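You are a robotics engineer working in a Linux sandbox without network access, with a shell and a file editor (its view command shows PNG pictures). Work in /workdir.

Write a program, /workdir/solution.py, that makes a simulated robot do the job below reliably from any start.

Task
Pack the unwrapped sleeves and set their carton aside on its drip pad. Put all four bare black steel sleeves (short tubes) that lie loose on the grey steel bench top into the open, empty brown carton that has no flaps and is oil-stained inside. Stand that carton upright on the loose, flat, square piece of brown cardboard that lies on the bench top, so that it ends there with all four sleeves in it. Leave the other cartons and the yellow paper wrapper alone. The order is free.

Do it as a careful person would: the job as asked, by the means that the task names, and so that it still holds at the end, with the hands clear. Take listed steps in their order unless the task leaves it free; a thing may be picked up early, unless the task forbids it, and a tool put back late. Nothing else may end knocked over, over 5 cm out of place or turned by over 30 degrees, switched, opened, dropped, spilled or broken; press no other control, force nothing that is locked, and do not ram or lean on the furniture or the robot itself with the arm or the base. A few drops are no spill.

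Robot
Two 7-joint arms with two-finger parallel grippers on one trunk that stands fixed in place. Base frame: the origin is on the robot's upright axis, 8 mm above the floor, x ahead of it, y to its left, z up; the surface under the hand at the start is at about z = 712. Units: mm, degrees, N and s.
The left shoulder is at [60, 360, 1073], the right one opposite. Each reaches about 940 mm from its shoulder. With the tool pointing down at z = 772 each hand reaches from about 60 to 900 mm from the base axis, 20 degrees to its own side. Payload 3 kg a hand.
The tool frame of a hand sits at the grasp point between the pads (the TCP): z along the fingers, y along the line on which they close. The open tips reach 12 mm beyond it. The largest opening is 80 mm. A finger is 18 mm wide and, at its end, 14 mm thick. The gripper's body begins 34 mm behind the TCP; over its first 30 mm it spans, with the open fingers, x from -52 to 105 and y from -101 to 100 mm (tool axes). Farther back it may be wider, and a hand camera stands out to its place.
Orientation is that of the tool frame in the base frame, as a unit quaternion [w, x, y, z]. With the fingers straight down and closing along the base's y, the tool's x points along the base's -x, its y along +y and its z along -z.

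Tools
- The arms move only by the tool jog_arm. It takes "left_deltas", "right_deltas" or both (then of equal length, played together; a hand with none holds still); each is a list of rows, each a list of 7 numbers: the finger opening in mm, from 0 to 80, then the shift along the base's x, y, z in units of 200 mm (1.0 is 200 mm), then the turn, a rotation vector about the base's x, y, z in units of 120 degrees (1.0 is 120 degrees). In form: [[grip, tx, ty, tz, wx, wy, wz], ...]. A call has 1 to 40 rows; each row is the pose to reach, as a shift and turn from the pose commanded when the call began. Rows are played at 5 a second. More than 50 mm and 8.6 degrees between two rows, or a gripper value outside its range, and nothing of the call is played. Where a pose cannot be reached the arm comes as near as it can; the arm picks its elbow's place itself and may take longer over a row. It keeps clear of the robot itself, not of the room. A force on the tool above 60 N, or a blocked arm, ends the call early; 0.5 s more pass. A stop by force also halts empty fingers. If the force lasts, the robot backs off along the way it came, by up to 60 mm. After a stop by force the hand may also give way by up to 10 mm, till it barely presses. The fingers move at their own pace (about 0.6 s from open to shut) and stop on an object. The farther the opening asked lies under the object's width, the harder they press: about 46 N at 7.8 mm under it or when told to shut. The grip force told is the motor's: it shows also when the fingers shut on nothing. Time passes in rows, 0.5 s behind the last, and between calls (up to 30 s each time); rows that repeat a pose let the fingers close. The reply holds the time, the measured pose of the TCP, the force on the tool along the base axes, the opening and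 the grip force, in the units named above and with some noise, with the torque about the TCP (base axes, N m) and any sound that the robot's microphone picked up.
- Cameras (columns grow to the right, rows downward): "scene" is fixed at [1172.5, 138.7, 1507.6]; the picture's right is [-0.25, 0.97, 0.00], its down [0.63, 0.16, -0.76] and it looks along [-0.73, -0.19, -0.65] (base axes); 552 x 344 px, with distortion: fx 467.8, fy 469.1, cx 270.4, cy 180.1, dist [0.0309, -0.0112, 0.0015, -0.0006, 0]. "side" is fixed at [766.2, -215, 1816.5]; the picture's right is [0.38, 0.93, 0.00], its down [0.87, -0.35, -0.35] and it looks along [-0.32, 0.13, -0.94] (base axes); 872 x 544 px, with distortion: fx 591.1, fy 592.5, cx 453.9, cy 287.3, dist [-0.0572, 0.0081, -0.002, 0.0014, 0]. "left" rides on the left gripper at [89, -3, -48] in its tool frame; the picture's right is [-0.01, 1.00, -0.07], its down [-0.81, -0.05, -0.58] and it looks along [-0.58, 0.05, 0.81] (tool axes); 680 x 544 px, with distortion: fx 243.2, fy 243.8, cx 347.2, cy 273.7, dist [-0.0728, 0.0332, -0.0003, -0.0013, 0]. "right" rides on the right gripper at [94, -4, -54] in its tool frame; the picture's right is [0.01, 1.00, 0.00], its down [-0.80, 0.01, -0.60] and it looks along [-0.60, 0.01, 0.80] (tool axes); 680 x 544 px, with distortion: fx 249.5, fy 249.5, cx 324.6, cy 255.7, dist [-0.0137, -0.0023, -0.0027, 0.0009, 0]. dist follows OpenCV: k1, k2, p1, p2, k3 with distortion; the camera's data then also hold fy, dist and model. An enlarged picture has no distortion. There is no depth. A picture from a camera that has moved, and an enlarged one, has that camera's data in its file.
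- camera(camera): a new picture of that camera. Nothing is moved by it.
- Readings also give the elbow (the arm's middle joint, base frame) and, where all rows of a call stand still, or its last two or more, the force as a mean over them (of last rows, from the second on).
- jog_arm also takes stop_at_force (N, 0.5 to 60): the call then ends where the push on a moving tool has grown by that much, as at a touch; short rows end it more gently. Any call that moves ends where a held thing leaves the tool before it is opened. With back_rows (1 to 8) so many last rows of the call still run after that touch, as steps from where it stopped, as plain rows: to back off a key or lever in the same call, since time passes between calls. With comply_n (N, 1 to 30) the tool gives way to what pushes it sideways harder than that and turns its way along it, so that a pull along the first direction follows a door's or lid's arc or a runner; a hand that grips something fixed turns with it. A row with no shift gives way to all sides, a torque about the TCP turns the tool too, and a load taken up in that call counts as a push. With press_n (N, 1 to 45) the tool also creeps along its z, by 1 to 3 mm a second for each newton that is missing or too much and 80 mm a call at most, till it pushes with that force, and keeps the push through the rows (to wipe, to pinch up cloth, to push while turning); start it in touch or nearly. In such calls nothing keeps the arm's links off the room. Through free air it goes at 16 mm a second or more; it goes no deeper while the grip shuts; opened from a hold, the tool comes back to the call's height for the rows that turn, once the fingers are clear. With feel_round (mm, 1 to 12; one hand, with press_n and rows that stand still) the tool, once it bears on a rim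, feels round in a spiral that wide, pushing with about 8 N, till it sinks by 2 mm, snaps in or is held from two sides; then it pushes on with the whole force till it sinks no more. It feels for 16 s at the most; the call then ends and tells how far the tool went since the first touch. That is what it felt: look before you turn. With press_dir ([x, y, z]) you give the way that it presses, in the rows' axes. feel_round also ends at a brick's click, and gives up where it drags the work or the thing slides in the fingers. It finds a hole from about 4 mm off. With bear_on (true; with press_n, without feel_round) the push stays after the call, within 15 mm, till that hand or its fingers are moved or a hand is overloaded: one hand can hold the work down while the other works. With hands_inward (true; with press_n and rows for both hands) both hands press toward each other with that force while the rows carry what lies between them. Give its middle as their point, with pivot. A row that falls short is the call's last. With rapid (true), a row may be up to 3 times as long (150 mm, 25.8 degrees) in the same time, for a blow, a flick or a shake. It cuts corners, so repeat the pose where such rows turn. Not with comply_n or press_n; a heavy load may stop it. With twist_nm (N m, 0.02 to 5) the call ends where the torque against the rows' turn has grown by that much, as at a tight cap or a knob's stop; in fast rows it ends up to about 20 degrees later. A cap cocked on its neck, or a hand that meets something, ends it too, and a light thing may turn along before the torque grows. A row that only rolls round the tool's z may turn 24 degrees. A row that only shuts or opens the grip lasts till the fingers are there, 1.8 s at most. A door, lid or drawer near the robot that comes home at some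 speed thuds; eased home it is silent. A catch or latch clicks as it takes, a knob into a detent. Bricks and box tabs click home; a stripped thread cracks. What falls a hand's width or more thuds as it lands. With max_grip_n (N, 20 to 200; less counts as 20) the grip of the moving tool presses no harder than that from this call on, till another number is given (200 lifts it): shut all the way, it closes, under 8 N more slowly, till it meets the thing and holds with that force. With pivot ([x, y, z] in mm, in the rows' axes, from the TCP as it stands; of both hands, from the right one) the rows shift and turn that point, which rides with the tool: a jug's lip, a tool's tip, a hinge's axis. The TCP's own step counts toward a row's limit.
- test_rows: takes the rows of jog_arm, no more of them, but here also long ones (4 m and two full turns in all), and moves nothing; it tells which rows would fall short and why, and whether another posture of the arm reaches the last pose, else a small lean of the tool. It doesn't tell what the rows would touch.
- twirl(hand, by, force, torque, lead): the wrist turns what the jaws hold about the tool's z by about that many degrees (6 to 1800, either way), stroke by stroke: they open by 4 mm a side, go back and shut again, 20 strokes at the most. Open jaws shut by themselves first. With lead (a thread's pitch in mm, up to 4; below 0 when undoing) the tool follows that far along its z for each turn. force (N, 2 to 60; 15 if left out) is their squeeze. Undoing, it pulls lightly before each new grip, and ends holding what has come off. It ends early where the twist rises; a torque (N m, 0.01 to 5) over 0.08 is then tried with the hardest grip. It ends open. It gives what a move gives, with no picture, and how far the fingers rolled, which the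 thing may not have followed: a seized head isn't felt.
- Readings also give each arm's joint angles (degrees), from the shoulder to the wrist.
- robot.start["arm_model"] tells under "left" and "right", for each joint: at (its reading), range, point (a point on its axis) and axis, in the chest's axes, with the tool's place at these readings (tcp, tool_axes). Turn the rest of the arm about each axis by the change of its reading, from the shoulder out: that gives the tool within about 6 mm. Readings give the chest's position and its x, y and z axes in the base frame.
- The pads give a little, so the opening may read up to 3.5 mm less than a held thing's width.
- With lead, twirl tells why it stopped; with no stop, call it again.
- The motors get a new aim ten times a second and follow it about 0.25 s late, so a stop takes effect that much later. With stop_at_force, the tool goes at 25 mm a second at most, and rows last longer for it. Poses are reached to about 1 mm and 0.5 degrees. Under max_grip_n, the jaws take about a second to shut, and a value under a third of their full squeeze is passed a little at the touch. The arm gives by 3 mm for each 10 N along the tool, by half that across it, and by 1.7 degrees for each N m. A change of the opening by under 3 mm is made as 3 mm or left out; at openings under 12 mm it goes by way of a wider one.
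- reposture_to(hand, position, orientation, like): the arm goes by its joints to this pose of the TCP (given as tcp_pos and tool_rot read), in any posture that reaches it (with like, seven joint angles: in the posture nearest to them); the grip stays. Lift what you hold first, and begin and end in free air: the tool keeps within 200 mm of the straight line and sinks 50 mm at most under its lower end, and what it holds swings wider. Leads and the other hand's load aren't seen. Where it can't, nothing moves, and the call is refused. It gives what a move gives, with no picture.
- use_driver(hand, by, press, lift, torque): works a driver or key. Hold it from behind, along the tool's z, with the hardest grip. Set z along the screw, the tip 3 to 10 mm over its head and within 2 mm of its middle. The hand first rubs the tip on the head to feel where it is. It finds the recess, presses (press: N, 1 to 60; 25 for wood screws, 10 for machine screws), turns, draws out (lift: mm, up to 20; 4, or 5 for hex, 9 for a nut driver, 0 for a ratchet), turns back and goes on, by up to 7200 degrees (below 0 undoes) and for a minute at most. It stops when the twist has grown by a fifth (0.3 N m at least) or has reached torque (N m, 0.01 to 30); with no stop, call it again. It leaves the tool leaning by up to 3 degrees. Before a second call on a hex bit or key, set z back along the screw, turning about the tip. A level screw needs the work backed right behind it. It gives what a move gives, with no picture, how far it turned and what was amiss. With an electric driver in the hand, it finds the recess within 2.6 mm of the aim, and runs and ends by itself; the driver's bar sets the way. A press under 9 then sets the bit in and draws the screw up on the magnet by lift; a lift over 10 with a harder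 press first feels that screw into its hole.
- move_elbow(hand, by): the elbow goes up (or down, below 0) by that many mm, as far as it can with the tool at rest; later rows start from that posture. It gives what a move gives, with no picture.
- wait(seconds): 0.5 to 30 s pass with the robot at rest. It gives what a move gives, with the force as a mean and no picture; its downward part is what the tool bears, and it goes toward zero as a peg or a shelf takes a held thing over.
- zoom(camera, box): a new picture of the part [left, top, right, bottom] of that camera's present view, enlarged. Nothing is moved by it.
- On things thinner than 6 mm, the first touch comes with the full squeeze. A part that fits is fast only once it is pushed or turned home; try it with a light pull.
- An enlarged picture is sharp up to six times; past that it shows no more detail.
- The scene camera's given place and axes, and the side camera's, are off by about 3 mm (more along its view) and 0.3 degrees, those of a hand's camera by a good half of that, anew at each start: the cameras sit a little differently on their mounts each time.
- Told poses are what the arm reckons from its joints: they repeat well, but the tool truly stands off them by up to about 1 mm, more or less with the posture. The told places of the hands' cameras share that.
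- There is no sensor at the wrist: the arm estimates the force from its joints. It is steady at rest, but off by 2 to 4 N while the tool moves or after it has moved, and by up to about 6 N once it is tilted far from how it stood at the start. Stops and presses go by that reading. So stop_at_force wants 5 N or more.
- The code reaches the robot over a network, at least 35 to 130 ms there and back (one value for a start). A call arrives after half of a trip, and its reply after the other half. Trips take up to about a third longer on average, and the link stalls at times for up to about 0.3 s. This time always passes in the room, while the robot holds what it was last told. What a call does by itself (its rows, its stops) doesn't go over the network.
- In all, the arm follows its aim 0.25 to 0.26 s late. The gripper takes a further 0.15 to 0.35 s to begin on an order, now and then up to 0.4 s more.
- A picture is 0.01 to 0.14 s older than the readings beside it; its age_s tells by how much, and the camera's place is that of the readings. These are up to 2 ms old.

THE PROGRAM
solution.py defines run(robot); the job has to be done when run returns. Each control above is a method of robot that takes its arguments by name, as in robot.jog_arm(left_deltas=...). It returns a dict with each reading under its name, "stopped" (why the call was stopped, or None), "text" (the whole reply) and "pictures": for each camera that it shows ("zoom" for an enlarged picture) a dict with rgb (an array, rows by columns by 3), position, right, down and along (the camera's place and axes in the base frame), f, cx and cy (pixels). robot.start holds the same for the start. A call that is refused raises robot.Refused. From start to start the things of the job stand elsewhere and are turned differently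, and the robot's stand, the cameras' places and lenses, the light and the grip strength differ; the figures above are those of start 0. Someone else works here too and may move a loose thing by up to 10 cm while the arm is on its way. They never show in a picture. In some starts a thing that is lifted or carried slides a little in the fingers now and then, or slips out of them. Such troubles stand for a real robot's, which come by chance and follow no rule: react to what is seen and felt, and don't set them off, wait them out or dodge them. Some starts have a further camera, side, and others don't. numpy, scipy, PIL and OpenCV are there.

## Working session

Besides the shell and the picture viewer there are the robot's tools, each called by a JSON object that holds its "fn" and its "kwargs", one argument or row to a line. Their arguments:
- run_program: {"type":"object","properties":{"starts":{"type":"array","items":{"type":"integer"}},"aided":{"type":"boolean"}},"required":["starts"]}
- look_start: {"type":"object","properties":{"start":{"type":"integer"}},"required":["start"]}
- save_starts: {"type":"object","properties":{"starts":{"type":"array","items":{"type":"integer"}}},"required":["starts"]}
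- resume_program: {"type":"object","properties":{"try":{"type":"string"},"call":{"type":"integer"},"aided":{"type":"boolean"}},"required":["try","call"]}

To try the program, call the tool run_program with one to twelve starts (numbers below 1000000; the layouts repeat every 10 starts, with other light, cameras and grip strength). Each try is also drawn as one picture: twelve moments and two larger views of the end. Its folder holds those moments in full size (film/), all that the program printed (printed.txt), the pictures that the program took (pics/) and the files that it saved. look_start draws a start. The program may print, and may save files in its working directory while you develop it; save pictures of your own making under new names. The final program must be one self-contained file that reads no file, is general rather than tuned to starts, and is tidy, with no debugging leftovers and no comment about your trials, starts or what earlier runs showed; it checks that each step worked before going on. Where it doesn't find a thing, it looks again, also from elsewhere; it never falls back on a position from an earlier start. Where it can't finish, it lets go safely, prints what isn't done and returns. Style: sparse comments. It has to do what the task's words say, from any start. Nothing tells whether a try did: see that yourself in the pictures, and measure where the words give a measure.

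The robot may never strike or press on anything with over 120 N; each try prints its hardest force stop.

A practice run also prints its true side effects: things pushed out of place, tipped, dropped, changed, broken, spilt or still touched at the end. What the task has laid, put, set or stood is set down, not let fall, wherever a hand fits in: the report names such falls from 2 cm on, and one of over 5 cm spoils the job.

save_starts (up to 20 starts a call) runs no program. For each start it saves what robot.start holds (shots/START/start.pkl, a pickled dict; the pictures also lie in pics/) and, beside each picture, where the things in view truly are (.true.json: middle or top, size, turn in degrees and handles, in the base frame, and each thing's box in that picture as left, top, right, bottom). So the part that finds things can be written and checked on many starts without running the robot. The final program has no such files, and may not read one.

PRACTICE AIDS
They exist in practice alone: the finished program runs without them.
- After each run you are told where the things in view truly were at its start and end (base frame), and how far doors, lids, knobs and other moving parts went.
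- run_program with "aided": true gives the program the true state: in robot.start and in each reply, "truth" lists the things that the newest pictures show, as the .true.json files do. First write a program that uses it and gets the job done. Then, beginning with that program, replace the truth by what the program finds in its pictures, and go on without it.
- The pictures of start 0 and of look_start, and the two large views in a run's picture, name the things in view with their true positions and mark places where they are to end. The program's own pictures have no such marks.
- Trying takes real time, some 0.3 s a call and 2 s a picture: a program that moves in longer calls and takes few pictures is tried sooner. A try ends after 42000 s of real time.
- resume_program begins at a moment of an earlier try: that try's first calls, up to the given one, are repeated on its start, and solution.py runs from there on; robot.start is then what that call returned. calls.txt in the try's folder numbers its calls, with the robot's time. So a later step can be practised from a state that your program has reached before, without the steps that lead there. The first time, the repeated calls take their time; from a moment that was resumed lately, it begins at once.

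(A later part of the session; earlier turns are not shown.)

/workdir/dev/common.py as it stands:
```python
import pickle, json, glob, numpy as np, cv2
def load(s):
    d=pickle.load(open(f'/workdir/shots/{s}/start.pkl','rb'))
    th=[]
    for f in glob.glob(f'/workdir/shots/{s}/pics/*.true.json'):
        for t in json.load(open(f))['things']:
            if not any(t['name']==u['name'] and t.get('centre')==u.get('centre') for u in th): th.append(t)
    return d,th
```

View /workdir/dev/m_side0.png

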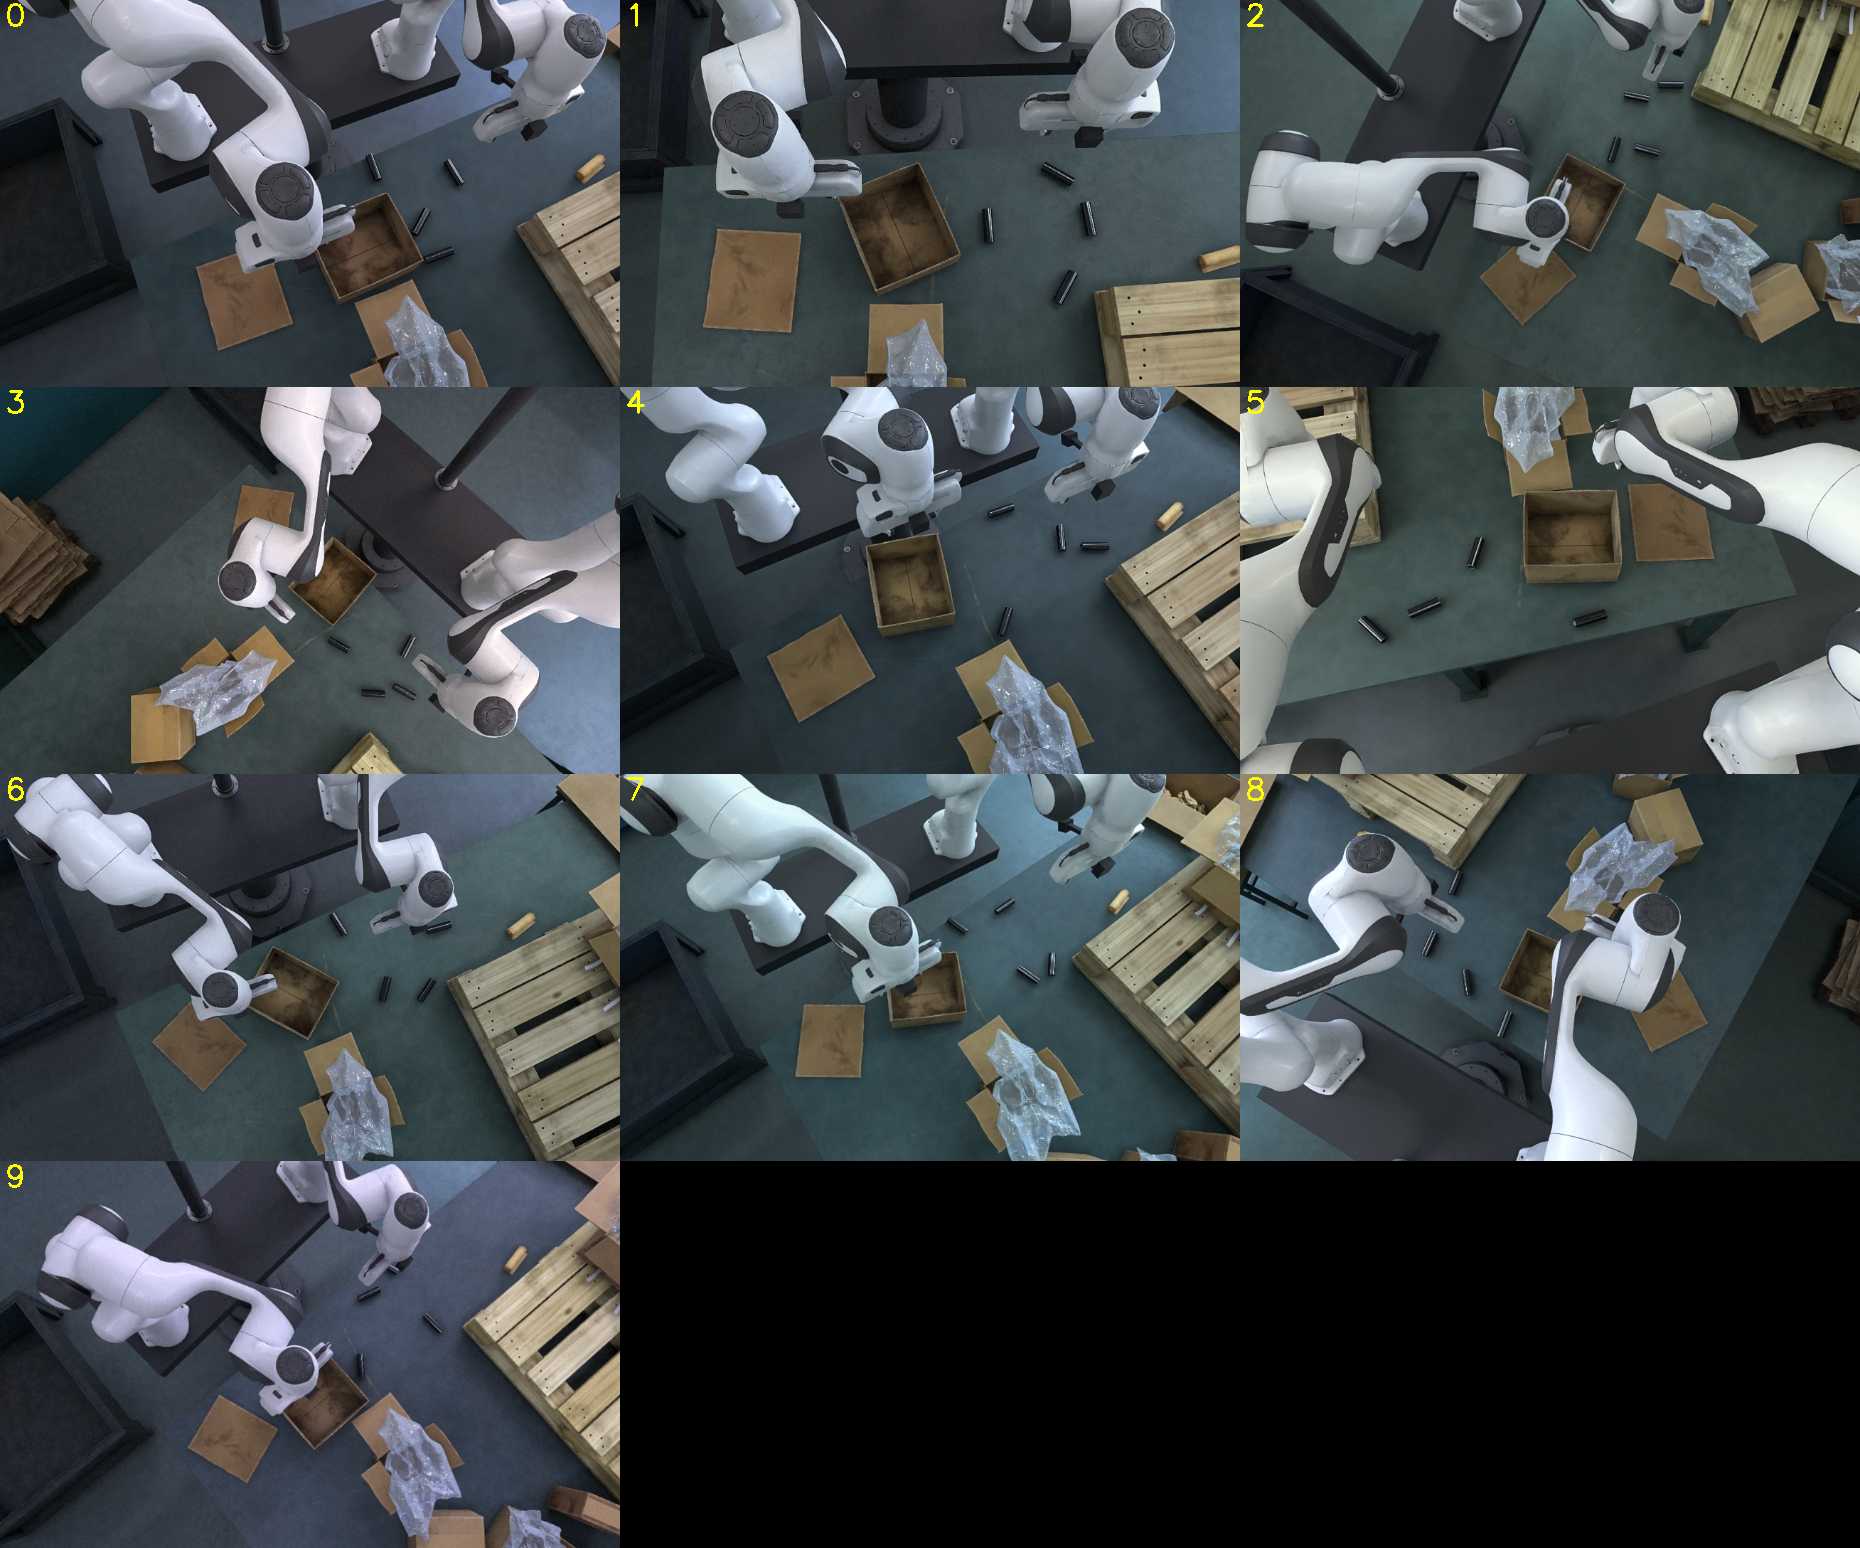

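View /workdir/dev/m_scene0.png

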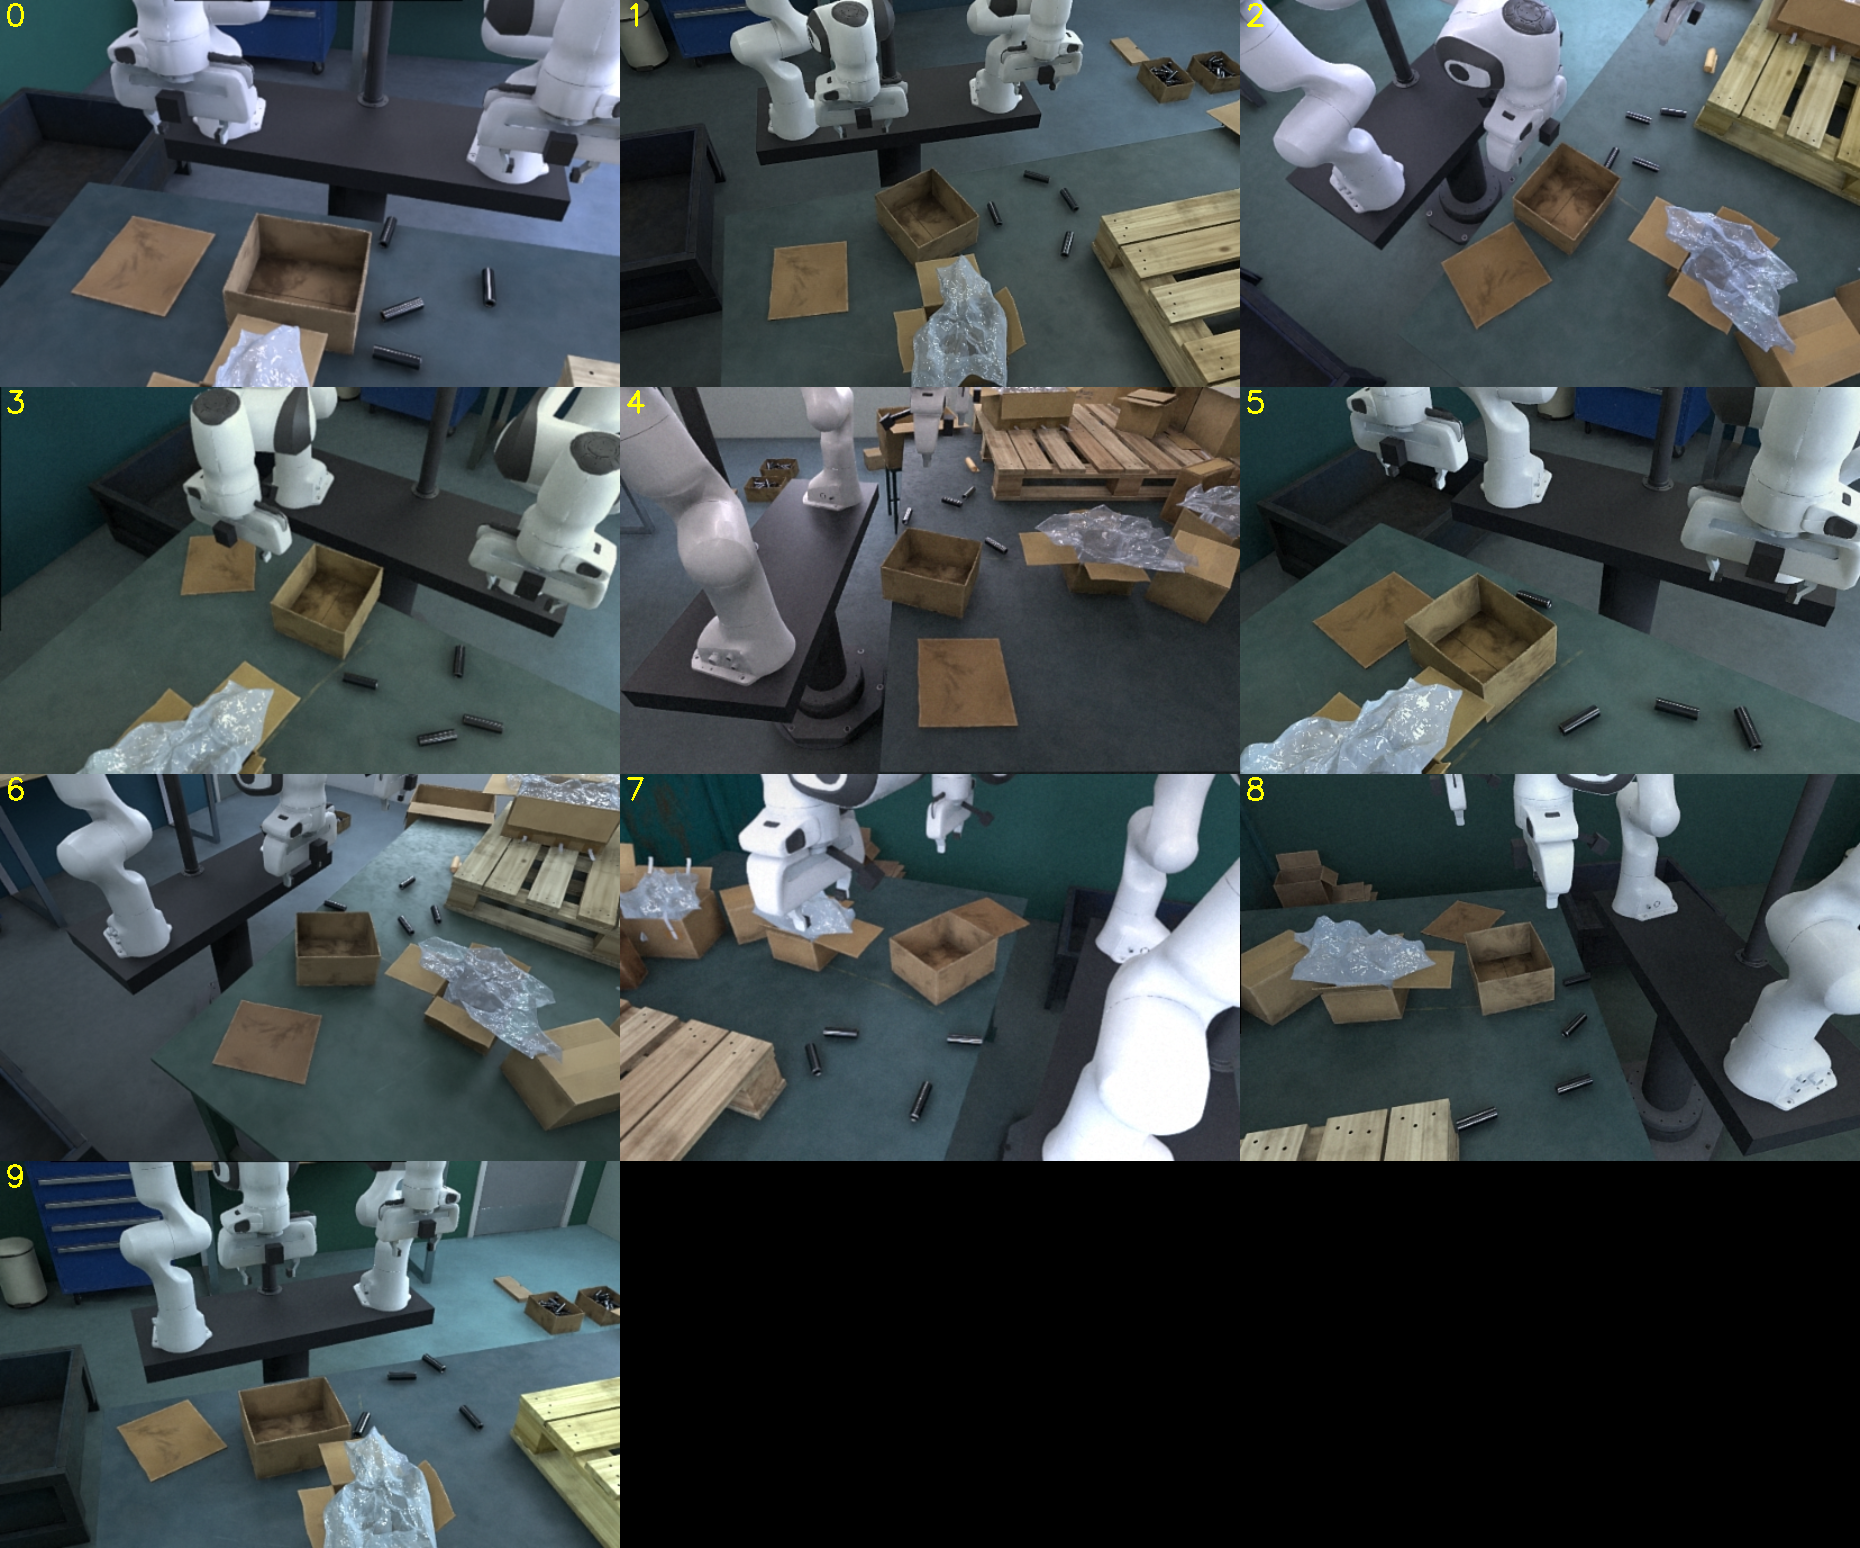

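View /workdir/dev/m_left0.png

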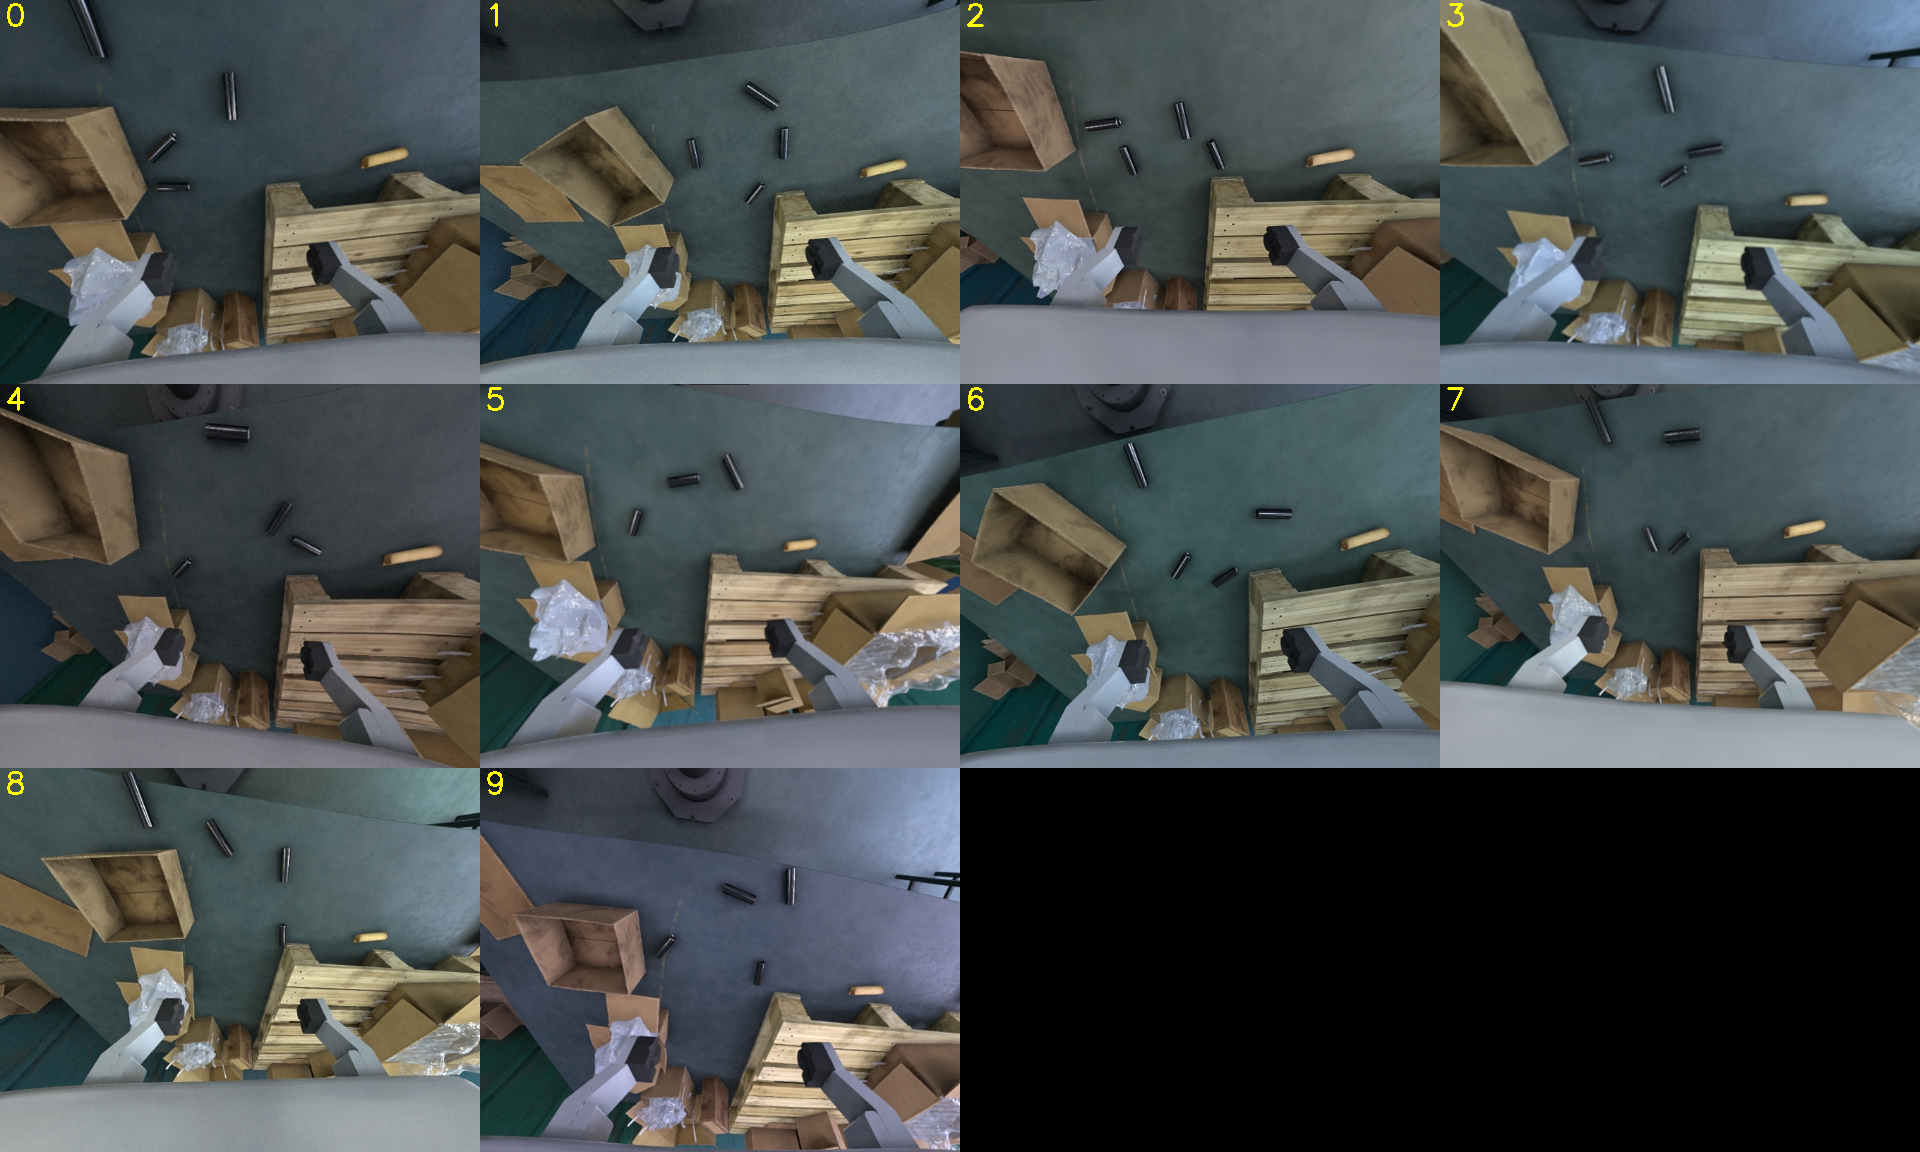

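View /workdir/dev/m_right0.png

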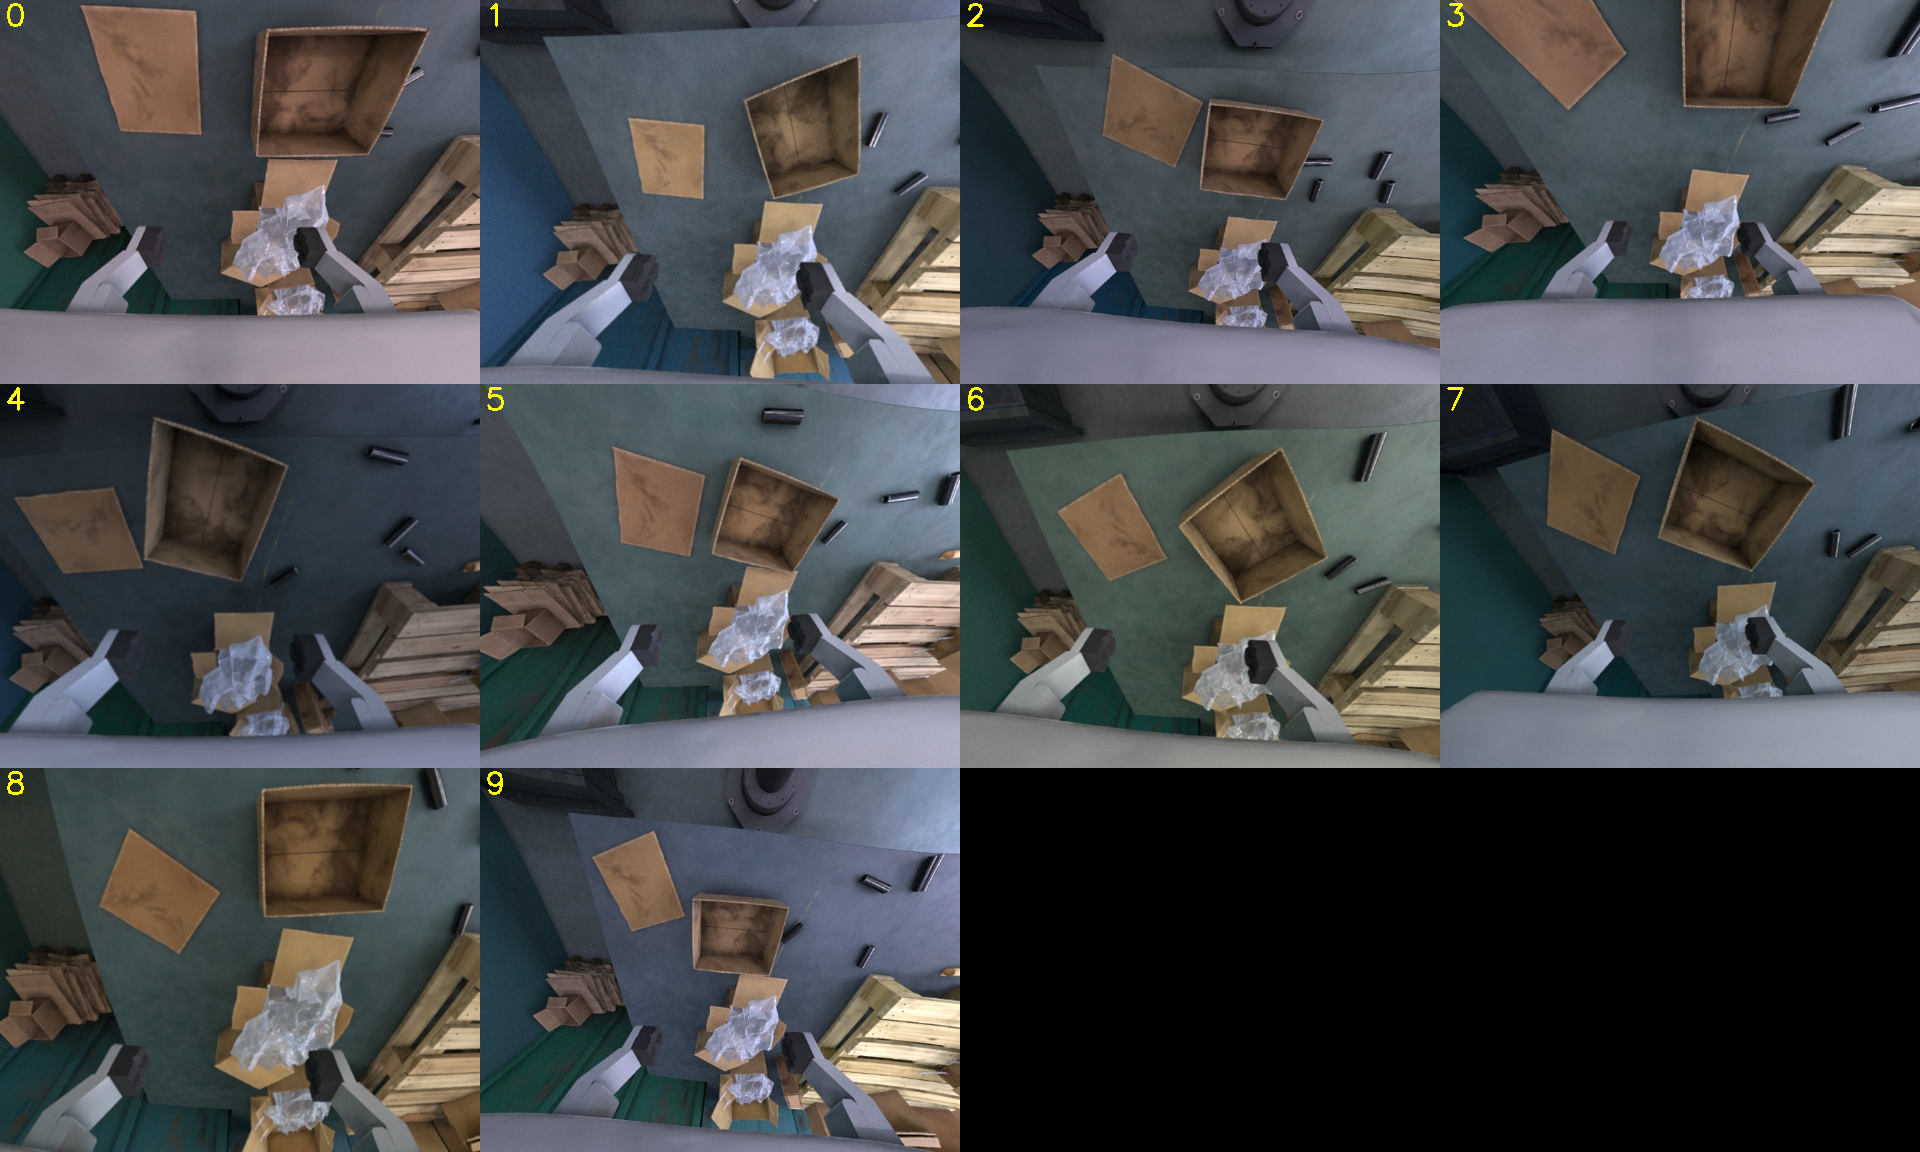

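```bash
cd /workdir/dev; python3 -c "
from common import *
from scipy.spatial.transform import Rotation as R
np.set_printoptions(precision=2,suppress=True,linewidth=200)
for s in range(20):
    d,th=load(s)
    for h in ['left','right']:
        q=d[h+'_tool_rot']; Rm=R.from_quat(q,scalar_first=True).as_matrix(); p=d['pictures'][h]
        print(s,h[0],Rm.T@(p['position']-d[h+'_tcp_pos']),Rm.T@p['along'],Rm.T@p['right'],p['f'],p['cx'],p['cy'],p['dist'][:2],p['rgb'].shape[:2],p['model'])
"
cat > /workdir/solution.py <<'E'
import numpy as np, time
from scipy.spatial.transform import Rotation as R
def run(robot):
    s=robot.start
    t=time.time()
    r=robot.jog_arm(right_deltas=[[80,0,0,-0.2*i,0,0,0] for i in (1,2)])
    print(r['text'], list(r['pictures']), list(r), time.time()-t)
    def z(r,cam,hand):
        p=s['pictures'][cam]
        c=np.array(r[hand+'_tcp_pos'])+[0,0,60]-p['position']
        u=p['cx']+p['f']*(c@p['right'])/(c@p['along']); v=p['cy']+p['f']*(c@p['down'])/(c@p['along']); w=p['f']*150/(c@p['along'])
        q=robot.zoom(camera=cam,box=[int(max(0,u-w)),int(max(0,v-w*.7)),int(u+w),int(v+w*.7)])
        print({k:(v if k!='rgb' else v.shape) for k,v in q['pictures']['zoom'].items()})
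    z(r,'scene','left')
    for k in range(3):
        r=robot.jog_arm(left_deltas=[[80,0,0,0,0,0,i*7.5/120] for i in range(1,7)])
        z(r,'scene','left')
    print(r['text'])
    r=robot.test_rows(right_deltas=[[80,1.5,0,0,0,0,0],[80,0,3,-1,0,0,0],[80,0,0,0,0,0,1.5]])
    print(r)
    q=robot.zoom(camera='right',box=[300,20,640,292])
    print({k:(v if k!='rgb' else v.shape) for k,v in q['pictures']['zoom'].items()}, q['text'])
    q=robot.camera(camera='right'); print(list(q), q['text'])
E
```

```text
0 l [ 88.9   -3.48 -49.18] [-0.58  0.05  0.81] [-0.01  1.   -0.07] 243.2 347.2 273.7 [-0.07  0.03] (544, 680) radial
0 r [ 94.7  -5.2 -54.4] [-0.6   0.01  0.8 ] [ 0.01  1.   -0.  ] 249.5 324.6 255.7 [-0.01 -0.  ] (544, 680) radial
1 l [ 89.1  -3.1 -50.7] [-0.59 -0.04  0.81] [-0.08  1.   -0.01] 239.7 349.2 270.3 [-0.05  0.03] (544, 680) radial
1 r [ 84.4   1.9 -49.2] [-0.51 -0.02  0.86] [0.02 1.   0.04] 235.6 357.0 275.3 [-0.04  0.01] (544, 680) radial
2 l [ 84.89  -6.7  -55.07] [-0.56 -0.04  0.83] [-0.04  1.    0.02] 229.5 319.6 256.8 [-0.05  0.02] (544, 680) radial
2 r [ 84.6   2.1 -50.1] [-0.59 -0.03  0.81] [0.03 1.   0.06] 229.2 344.6 278.0 [-0.08  0.03] (544, 680) radial
3 l [ 89.    1.6 -51.2] [-0.59  0.01  0.8 ] [0.05 1.   0.03] 242.1 348.1 266.8 [-0.03  0.02] (544, 680) radial
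3 r [ 88.5  -6.1 -51. ] [-0.6   0.05  0.8 ] [ 0.05  1.   -0.03] 203.5 346.3 258.9 [-0.04  0.01] (544, 680) radial
4 l [ 90.2   1.8 -53.3] [-0.56 -0.06  0.83] [0.02 1.   0.09] 214.6 338.7 279.6 [-0.05  0.02] (544, 680) radial
4 r [ 88.4  -2.2 -53.2] [-0.58  0.06  0.81] [ 0.07  1.   -0.03] 271.2 331.6 275.8 [-0.06  0.01] (544, 680) radial
5 l [ 86.    4.2 -50.3] [-0.57  0.04  0.82] [-0.02  1.   -0.06] 203.2 334.7 272.9 [-0.02  0.01] (544, 680) radial
5 r [ 82.4  -5.6 -50.2] [-0.58  0.06  0.82] [-0.    1.   -0.08] 223.3 349.3 268.5 [-0.05  0.02] (544, 680) radial
6 l [ 91.2  -4.2 -54.8] [-0.52 -0.04  0.85] [-0.09  1.   -0.01] 243.3 331.3 262.0 [-0.06  0.02] (544, 680) radial
6 r [ 85.7    2.13 -51.  ] [-0.51 -0.03  0.86] [0.03 1.   0.06] 239.0 319.6 267.3 [-0.07  0.01] (544, 680) radial
7 l [ 85.8   4.4 -53.8] [-0.57 -0.02  0.82] [0.04 1.   0.05] 219.2 330.2 273.7 [-0.05  0.01] (544, 680) radial
7 r [ 86.4  -1.4 -54.3] [-0.55 -0.05  0.83] [-0.05  1.    0.02] 215.0 340.5 268.9 [-0.06  0.01] (544, 680) radial
8 l [ 91.09  -4.99 -53.59] [-0.62  0.05  0.78] [ 0.05  1.   -0.03] 220.8 349.3 269.8 [-0.03  0.01] (544, 680) radial
8 r [ 92.8   4.8 -51.4] [-0.51 -0.01  0.86] [0.01 1.   0.02] 291.5 337.2 270.9 [-0.08  0.01] (544, 680) radial
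9 l [ 90.7   -6.   -51.73] [-0.52  0.01  0.85] [0.04 1.   0.02] 252.5 348.2 279.8 [-0.07  0.01] (544, 680) radial
9 r [ 89.81   2.72 -49.4 ] [-0.51 -0.05  0.86] [-0.    1.    0.06] 215.7 337.8 275.1 [-0.06  0.01] (544, 680) radial
10 l [ 85.     1.3  -49.83] [-0.61  0.01  0.79] [ 0.01  1.   -0.  ] 239.2 334.5 272.5 [-0.07  0.03] (544, 680) radial
10 r [ 91.7   4.8 -51. ] [-0.51  0.03  0.86] [ 0.    1.   -0.04] 255.5 340.3 286.2 [-0.01 -0.01] (544, 680) radial
11 l [ 89.1  -1.  -55.5] [-0.61 -0.04  0.79] [0.05 1.   0.09] 221.7 340.6 285.9 [-0.02  0.  ] (544, 680) radial
11 r [ 89.5   2.1 -49.7] [-0.52  0.05  0.85] [ 0.    1.   -0.05] 249.8 332.2 285.9 [-0.01  0.  ] (544, 680) radial
12 l [ 87.6  -2.6 -52.9] [-0.52  0.01  0.85] [-0.01  1.   -0.02] 306.5 319.6 286.4 [-0.03 -0.01] (544, 680) radial
12 r [ 91.   -4.8 -48.5] [-0.51 -0.02  0.86] [0.   1.   0.02] 308.7 351.8 275.0 [-0.03 -0.01] (544, 680) radial
13 l [ 83.1   -3.9  -50.79] [-0.6   0.01  0.8 ] [0.07 1.   0.04] 268.2 351.4 277.6 [-0.08  0.01] (544, 680) radial
13 r [ 84.79   4.83 -51.77] [-0.63  0.04  0.77] [-0.02  1.   -0.07] 220.1 341.2 270.4 [-0.04  0.02] (544, 680) radial
14 l [ 90.1   2.6 -51.3] [-0.53 -0.02  0.85] [0.03 1.   0.04] 296.3 356.7 261.0 [-0.06 -0.  ] (544, 680) radial
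14 r [ 86.3  -5.2 -49.1] [-0.55  0.01  0.84] [0.02 1.   0.01] 301.0 342.5 275.0 [-0.08  0.  ] (544, 680) radial
15 l [ 87.5  -5.5 -55. ] [-0.57  0.06  0.82] [-0.02  1.   -0.09] 217.1 327.7 267.2 [-0.01  0.01] (544, 680) radial
15 r [ 90.19   1.98 -49.02] [-0.56  0.06  0.82] [ 0.06  1.   -0.03] 230.4 353.7 266.8 [-0.07  0.02] (544, 680) radial
16 l [ 89.5   3.5 -51.4] [-0.6   0.03  0.8 ] [ 0.01  1.   -0.03] 336.9 339.8 275.3 [-0.07 -0.  ] (544, 680) radial
16 r [ 91.6  -3.3 -51.1] [-0.53 -0.05  0.85] [-0.03  1.    0.04] 369.5 330.8 266.5 [-0.07 -0.01] (544, 680) radial
17 l [ 85.18  -2.61 -52.18] [-0.55  0.01  0.84] [0.04 1.   0.01] 217.2 349.7 264.4 [-0.06  0.01] (544, 680) radial
17 r [ 88.1  -3.9 -51.4] [-0.49  0.01  0.87] [0.04 1.   0.01] 225.2 335.3 273.5 [-0.07  0.03] (544, 680) radial
18 l [ 87.6  -0.3 -54. ] [-0.58  0.02  0.82] [0.07 1.   0.02] 233.3 350.0 268.3 [-0.08  0.03] (544, 680) radial
18 r [ 89.1    3.6  -49.31] [-0.62  0.01  0.79] [-0.04  1.   -0.05] 221.2 335.6 280.8 [-0.05  0.01] (544, 680) radial
19 l [ 91.3  -5.7 -53.5] [-0.55 -0.07  0.83] [-0.07  1.    0.04] 262.3 357.7 288.3 [-0.08  0.03] (544, 680) radial
19 r [ 91.5  -4.1 -54.3] [-0.58  0.04  0.81] [-0.    1.   -0.05] 259.6 340.5 285.0 [-0.08  0.02] (544, 680) radial
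```

{"fn": "run_program", "kwargs": {
  "starts": [7],
  "aided": true
}}

```text
start 7: the program ran to its end; ended at 8 s after 11 calls; force stops 0; side effects: none; picture: runs/002_start7/film.png
truly, at the start (base frame, mm): steel sleeve middle [375.0, 369.0, 727.0], turned 97.0 degrees; empty carton middle [512.0, -47.0, 773.0], turned 156.0 degrees; steel sleeve middle [628.0, 287.0, 727.0], turned 21.0 degrees; steel sleeve middle [355.0, 181.0, 727.0], turned -161.0 degrees; steel sleeve middle [639.0, 378.0, 727.0], turned -40.0 degrees; cardboard pad middle [493.0, -372.0, 718.0], turned -31.0 degrees; flapped carton near flap middle [770.0, 28.0, 809.0], turned to 186.0 degrees (shut 0.0, open 186.0)
truly, at the end (base frame, mm): steel sleeve middle [375.0, 369.0, 727.0], turned 97.0 degrees; empty carton middle [512.0, -47.0, 773.0], turned 156.0 degrees; steel sleeve middle [628.0, 287.0, 727.0], turned 21.0 degrees; steel sleeve middle [355.0, 181.0, 727.0], turned -161.0 degrees; steel sleeve middle [639.0, 378.0, 727.0], turned -40.0 degrees; cardboard pad middle [493.0, -372.0, 718.0], turned -31.0 degrees; flapped carton near flap middle [770.0, 28.0, 809.0], turned to 186.0 degrees (shut 0.0, open 186.0); flapped carton right flap middle [924.0, -82.0, 822.0], turned to 178.0 degrees (shut 0.0, open 178.0); crumpled plastic bag middle [926.0, 20.0, 837.0]
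truly, parts that move: flapped carton near flap turns from 0 (shut) to 186 (open) degrees: 186 at the start, 186 to 186 on the way, 186 at the end; flapped carton right flap turns from 0 (shut) to 178 (open) degrees: 178 at the start, 178 to 178 on the way, 178 at the end
ght_joint angles: [19.1, 3.0, 6.3, 128.2, -0.4, 48.9, 25.7]
right_elbow: [150.0, -319.1, 1384.1]
left joints allow a turn about the tool's z of: [340.0, -30.0]
chest position: [-0.0, 0.3, 1073.0]
chest axes: [[1.0, -0.0001, 0.0001], [0.0001, 1.0, -0.0001], [-0.0001, 0.0001, 1.0]]
{'stopped': None, 'text': 'right hand would fall short: row 1, 2, 3 (row 1: the arm is stretched; short by 15.0 mm and 0.0 degrees; another posture of the arm reaches the last pose)', 'right hand would fall short': 'row 1, 2, 3 (row 1: the arm is stretched; short by 15.0 mm and 0.0 degrees; another posture of the arm reaches the last pose)', 'truth': [{'name': 'steel sleeve', 'centre': [375.0, 369.0, 727.0], 'size': [80.0, 24.0, 24.0], 'yaw': 97.0, 'tilt': 0, 'foot_top_z': [715.0, 739.0]}, {'name': 'empty carton', 'centre': [512.0, -47.0, 773.0], 'size': [198.0, 228.0, 115.0], 'yaw': 156.0, 'tilt': 0, 'foot_top_z': [715.0, 830.0]}, {'name': 'steel sleeve', 'centre': [628.0, 287.0, 727.0], 'size': [80.0, 24.0, 24.0], 'yaw': 21.0, 'tilt': 0, 'foot_top_z': [715.0, 739.0]}, {'name': 'steel sleeve', 'centre': [355.0, 181.0, 727.0], 'size': [80.0, 24.0, 24.0], 'yaw': -161.0, 'tilt': 0, 'foot_top_z': [715.0, 739.0]}, {'name': 'steel sleeve', 'centre': [639.0, 378.0, 727.0], 'size': [80.0, 24.0, 24.0], 'yaw': -40.0, 'tilt': 0, 'foot_top_z': [715.0, 739.0]}, {'name': 'cardboard pad', 'centre': [493.0, -372.0, 718.0], 'size': [225.0, 200.0, 5.0], 'yaw': -31.0, 'tilt': 0, 'foot_top_z': [715.0, 720.0]}, {'name': 'flapped carton near flap',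 'centre': [770.0, 28.0, 809.0], 'handles': [[712.0, 26.0, 803.0]], 'moves': 'turns', 'axis': [0.04, -1.0, 0.0], 'pivot': [839.0, 31.0, 816.0], 'now': 186.0, 'shut_open': [0.0, 186.0]}, {'name': 'flapped carton right flap', 'centre': [924.0, -82.0, 822.0], 'handles': [[925.0, -105.0, 823.0]], 'moves': 'turns', 'axis': [1.0, 0.04, 0.0], 'pivot': [923.0, -47.0, 821.0], 'now': 178.0, 'shut_open': [0.0, 178.0]}, {'name': 'crumpled plastic bag', 'centre': [926.0, 20.0, 837.0], 'corners': [[1057.0, 92.0, 848.0], [733.0, 63.0, 850.0], [773.0, -6.0, 847.0], [1059.0, -99.0, 850.0]], 'top_z': 922.0}], 'pictures': {}}
{'position': array([ 452.2, -134.4, 1041.1]), 'right': array([ 0.0524,  0.9984, -0.0207]), 'down': array([ 0.8333, -0.0323,  0.5519]), 'along': array([ 0.5503, -0.0463, -0.8336]), 'f': 388.7, 'cx': 81.5, 'cy': 499.4, 'age_s': 0.027, 'rgb': (545, 680, 3)} 1.81 times; it has an f, cx and cy of its own
['stopped', 'text', 'taken', 'truth', 'pictures'] taken
```

```bash
cd /workdir/runs/002_start7; ls -R . | head -60; cut -c1-400 printed.txt | head -60; cat calls.txt | cut -c1-200
```

```text
.:
calls.txt
film
film.png
pics
printed.txt
solution.py

./film:
00_0s.png
01_0s.png
02_0s.png
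03_5s.png
04_5s.png
05_5s.png
06_5s.png
07_5s.png
08_5s.png
09_8s.png
10_8s.png
11_8s.png

./pics:
000_left.json
000_left.png
000_right.json
000_right.png
000_scene.json
000_scene.png
000_side.json
000_side.png
002_zoom.json
002_zoom.png
004_zoom.json
004_zoom.png
007_zoom.json
007_zoom.png
009_zoom.json
009_zoom.png
011_zoom.json
011_zoom.png
012_right.json
012_right.png
clock: 1.0
left_tcp_pos: [533.2, 368.2, 1136.0]
left_tool_rot: [0.0, 0.0, 1.0, 0.0]
left_wrist_force: [-1.2, 1.7, 2.7]
left_ft_torque: [-0.17, -0.15, -0.03]
left_finger_gap: 80.1
left_gripper_force: 0.0
left_joint angles: [-0.2, -15.2, -0.8, 125.6, -0.2, 69.6, -0.8]
left_elbow: [56.8, 360.9, 1399.9]
right_tcp_pos: [539.1, -133.4, 986.8]
right_tool_rot: [0.0, 0.001, 1.0, 0.0]
right_wrist_force: [1.3, -0.1, 0.1]
right_ft_torque: [-0.04, 0.08, -0.01]
right_finger_gap: 80.1
right_gripper_force: 0.1
right_joint angles: [19.0, 3.0, 6.3, 128.1, -0.4, 48.9, 25.7]
right_elbow: [150.0, -319.1, 1384.1]
right joints allow a turn about the tool's z of: [90.0, -230.0]
chest position: [-0.3, 0.1, 1073.0]
chest axes: [[1.0, 0.0, 0.0002], [0.0, 1.0, 0.0], [-0.0002, 0.0, 1.0]] [] ['stopped', 'text', 'clock', 'left_tcp_pos', 'left_tool_rot', 'left_wrist_force', 'left_ft_torque', 'left_finger_gap', 'left_gripper_force', 'left_joint angles', 'left_elbow', 'right_tcp_pos', 'right_tool_rot', 'right_wrist_force', 'right_ft_torque', 'right_finger_gap', 'right_gripper_force', 'right_joint angles', 'right_elb
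{'position': array([ 161.8,  770.5, 1432.2]), 'right': array([-0.9023, -0.4312,  0.    ]), 'down': array([-0.2663,  0.5572, -0.7865]), 'along': array([ 0.3391, -0.7097, -0.6175]), 'f': 918.1, 'cx': 543.1, 'cy': 400.7, 'age_s': 0.058, 'rgb': (347, 552, 3)}
{'position': array([ 161.8,  770.5, 1432.2]), 'right': array([-0.9023, -0.4312,  0.    ]), 'down': array([-0.2663,  0.5572, -0.7865]), 'along': array([ 0.3391, -0.7097, -0.6175]), 'f': 918.1, 'cx': 543.1, 'cy': 400.7, 'age_s': 0.122, 'rgb': (347, 552, 3)}
{'position': array([ 161.8,  770.5, 1432.2]), 'right': array([-0.9023, -0.4312,  0.    ]), 'down': array([-0.2663,  0.5572, -0.7865]), 'along': array([ 0.3391, -0.7097, -0.6175]), 'f': 918.1, 'cx': 543.1, 'cy': 400.7, 'age_s': 0.086, 'rgb': (347, 552, 3)}
{'position': array([ 161.8,  770.5, 1432.2]), 'right': array([-0.9023, -0.4312,  0.    ]), 'down': array([-0.2663,  0.5572, -0.7865]), 'along': array([ 0.3391, -0.7097, -0.6175]), 'f': 918.1, 'cx': 543.1, 'cy': 400.7, 'age_s': 0.076, 'rgb': (347, 552, 3)}
clock: 7.2
left_tcp_pos: [533.2, 368.7, 1135.7]
left_tool_rot: [0.004, 0.925, -0.381, 0.0]
left_wrist_force: [0.4, 1.9, 2.7]
left_ft_torque: [-0.22, 0.01, -0.14]
left_finger_gap: 80.1
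left_gripper_force: 0.1
left_joint angles: [-57.4, -24.5, 49.2, 124.8, 19.5, 72.9, 118.3]
left_elbow: [67.9, 257.2, 1382.9]
right_tcp_pos: [538.9, -133.1, 986.8]
right_tool_rot: [0.0, 0.001, 1.0, 0.0]
right_wrist_force: [0.1, 0.0, 0.2]
right_ft_torque: [0.0, -0.07, -0.09]
right_finger_gap: 80.1
right_gripper_force: 0.0
right_joint angles: [19.1, 3.0, 6.3, 128.2, -0.4, 48.9, 25.7]
right_elbow: [150.0, -319.1, 1384.1]
left joints allow a turn about the tool's z of: [340.0, -30.0]
chest position: [-0.0, 0.3, 1073.0]
chest axes: [[1.0, -0.0001, 0.0001], [0.0001, 1.0, -0.0001], [-0.0001, 0.0001, 1.0]]
{'stopped': None, 'text': 'right hand would fall short: row 1, 2, 3 (row 1: the arm is stretched; short by 15.0 mm and 0.0 degrees; another posture of the arm reaches the last pose)', 'right hand would fall short': 'row 1, 2, 3 (row 1: the arm is stretched; short by 15.0 mm and 0.0 degrees; another posture of the arm reaches the last pose)', 'truth': [{'name': 'steel sleeve', 'centre': [375.0, 369
{'position': array([ 452.2, -134.4, 1041.1]), 'right': array([ 0.0524,  0.9984, -0.0207]), 'down': array([ 0.8333, -0.0323,  0.5519]), 'along': array([ 0.5503, -0.0463, -0.8336]), 'f': 388.7, 'cx': 81.5, 'cy': 499.4, 'age_s': 0.027, 'rgb': (545, 680, 3)} 1.81 times; it has an f, cx and cy of its own
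['stopped', 'text', 'taken', 'truth', 'pictures'] taken
1 1.0 s jog_arm
2 1.2 s zoom
3 3.1 s jog_arm
4 3.2 s zoom
5 5.1 s jog_arm
6 5.2 s zoom
7 7.2 s jog_arm
8 7.3 s zoom
9 7.5 s test_rows
10 7.6 s zoom
11 7.7 s camera
```

```bash
cd /workdir/runs/002_start7/pics; python3 -c "
import cv2,numpy as np
a=[cv2.resize(cv2.imread(f'{n}_zoom.png'),None,fx=1.4,fy=1.4) for n in ['002','004','007','009']]
cv2.imwrite('/workdir/dev/v.png',np.vstack([np.hstack(a[:2]),np.hstack(a[2:])]))"
```

```text
(no output)
```

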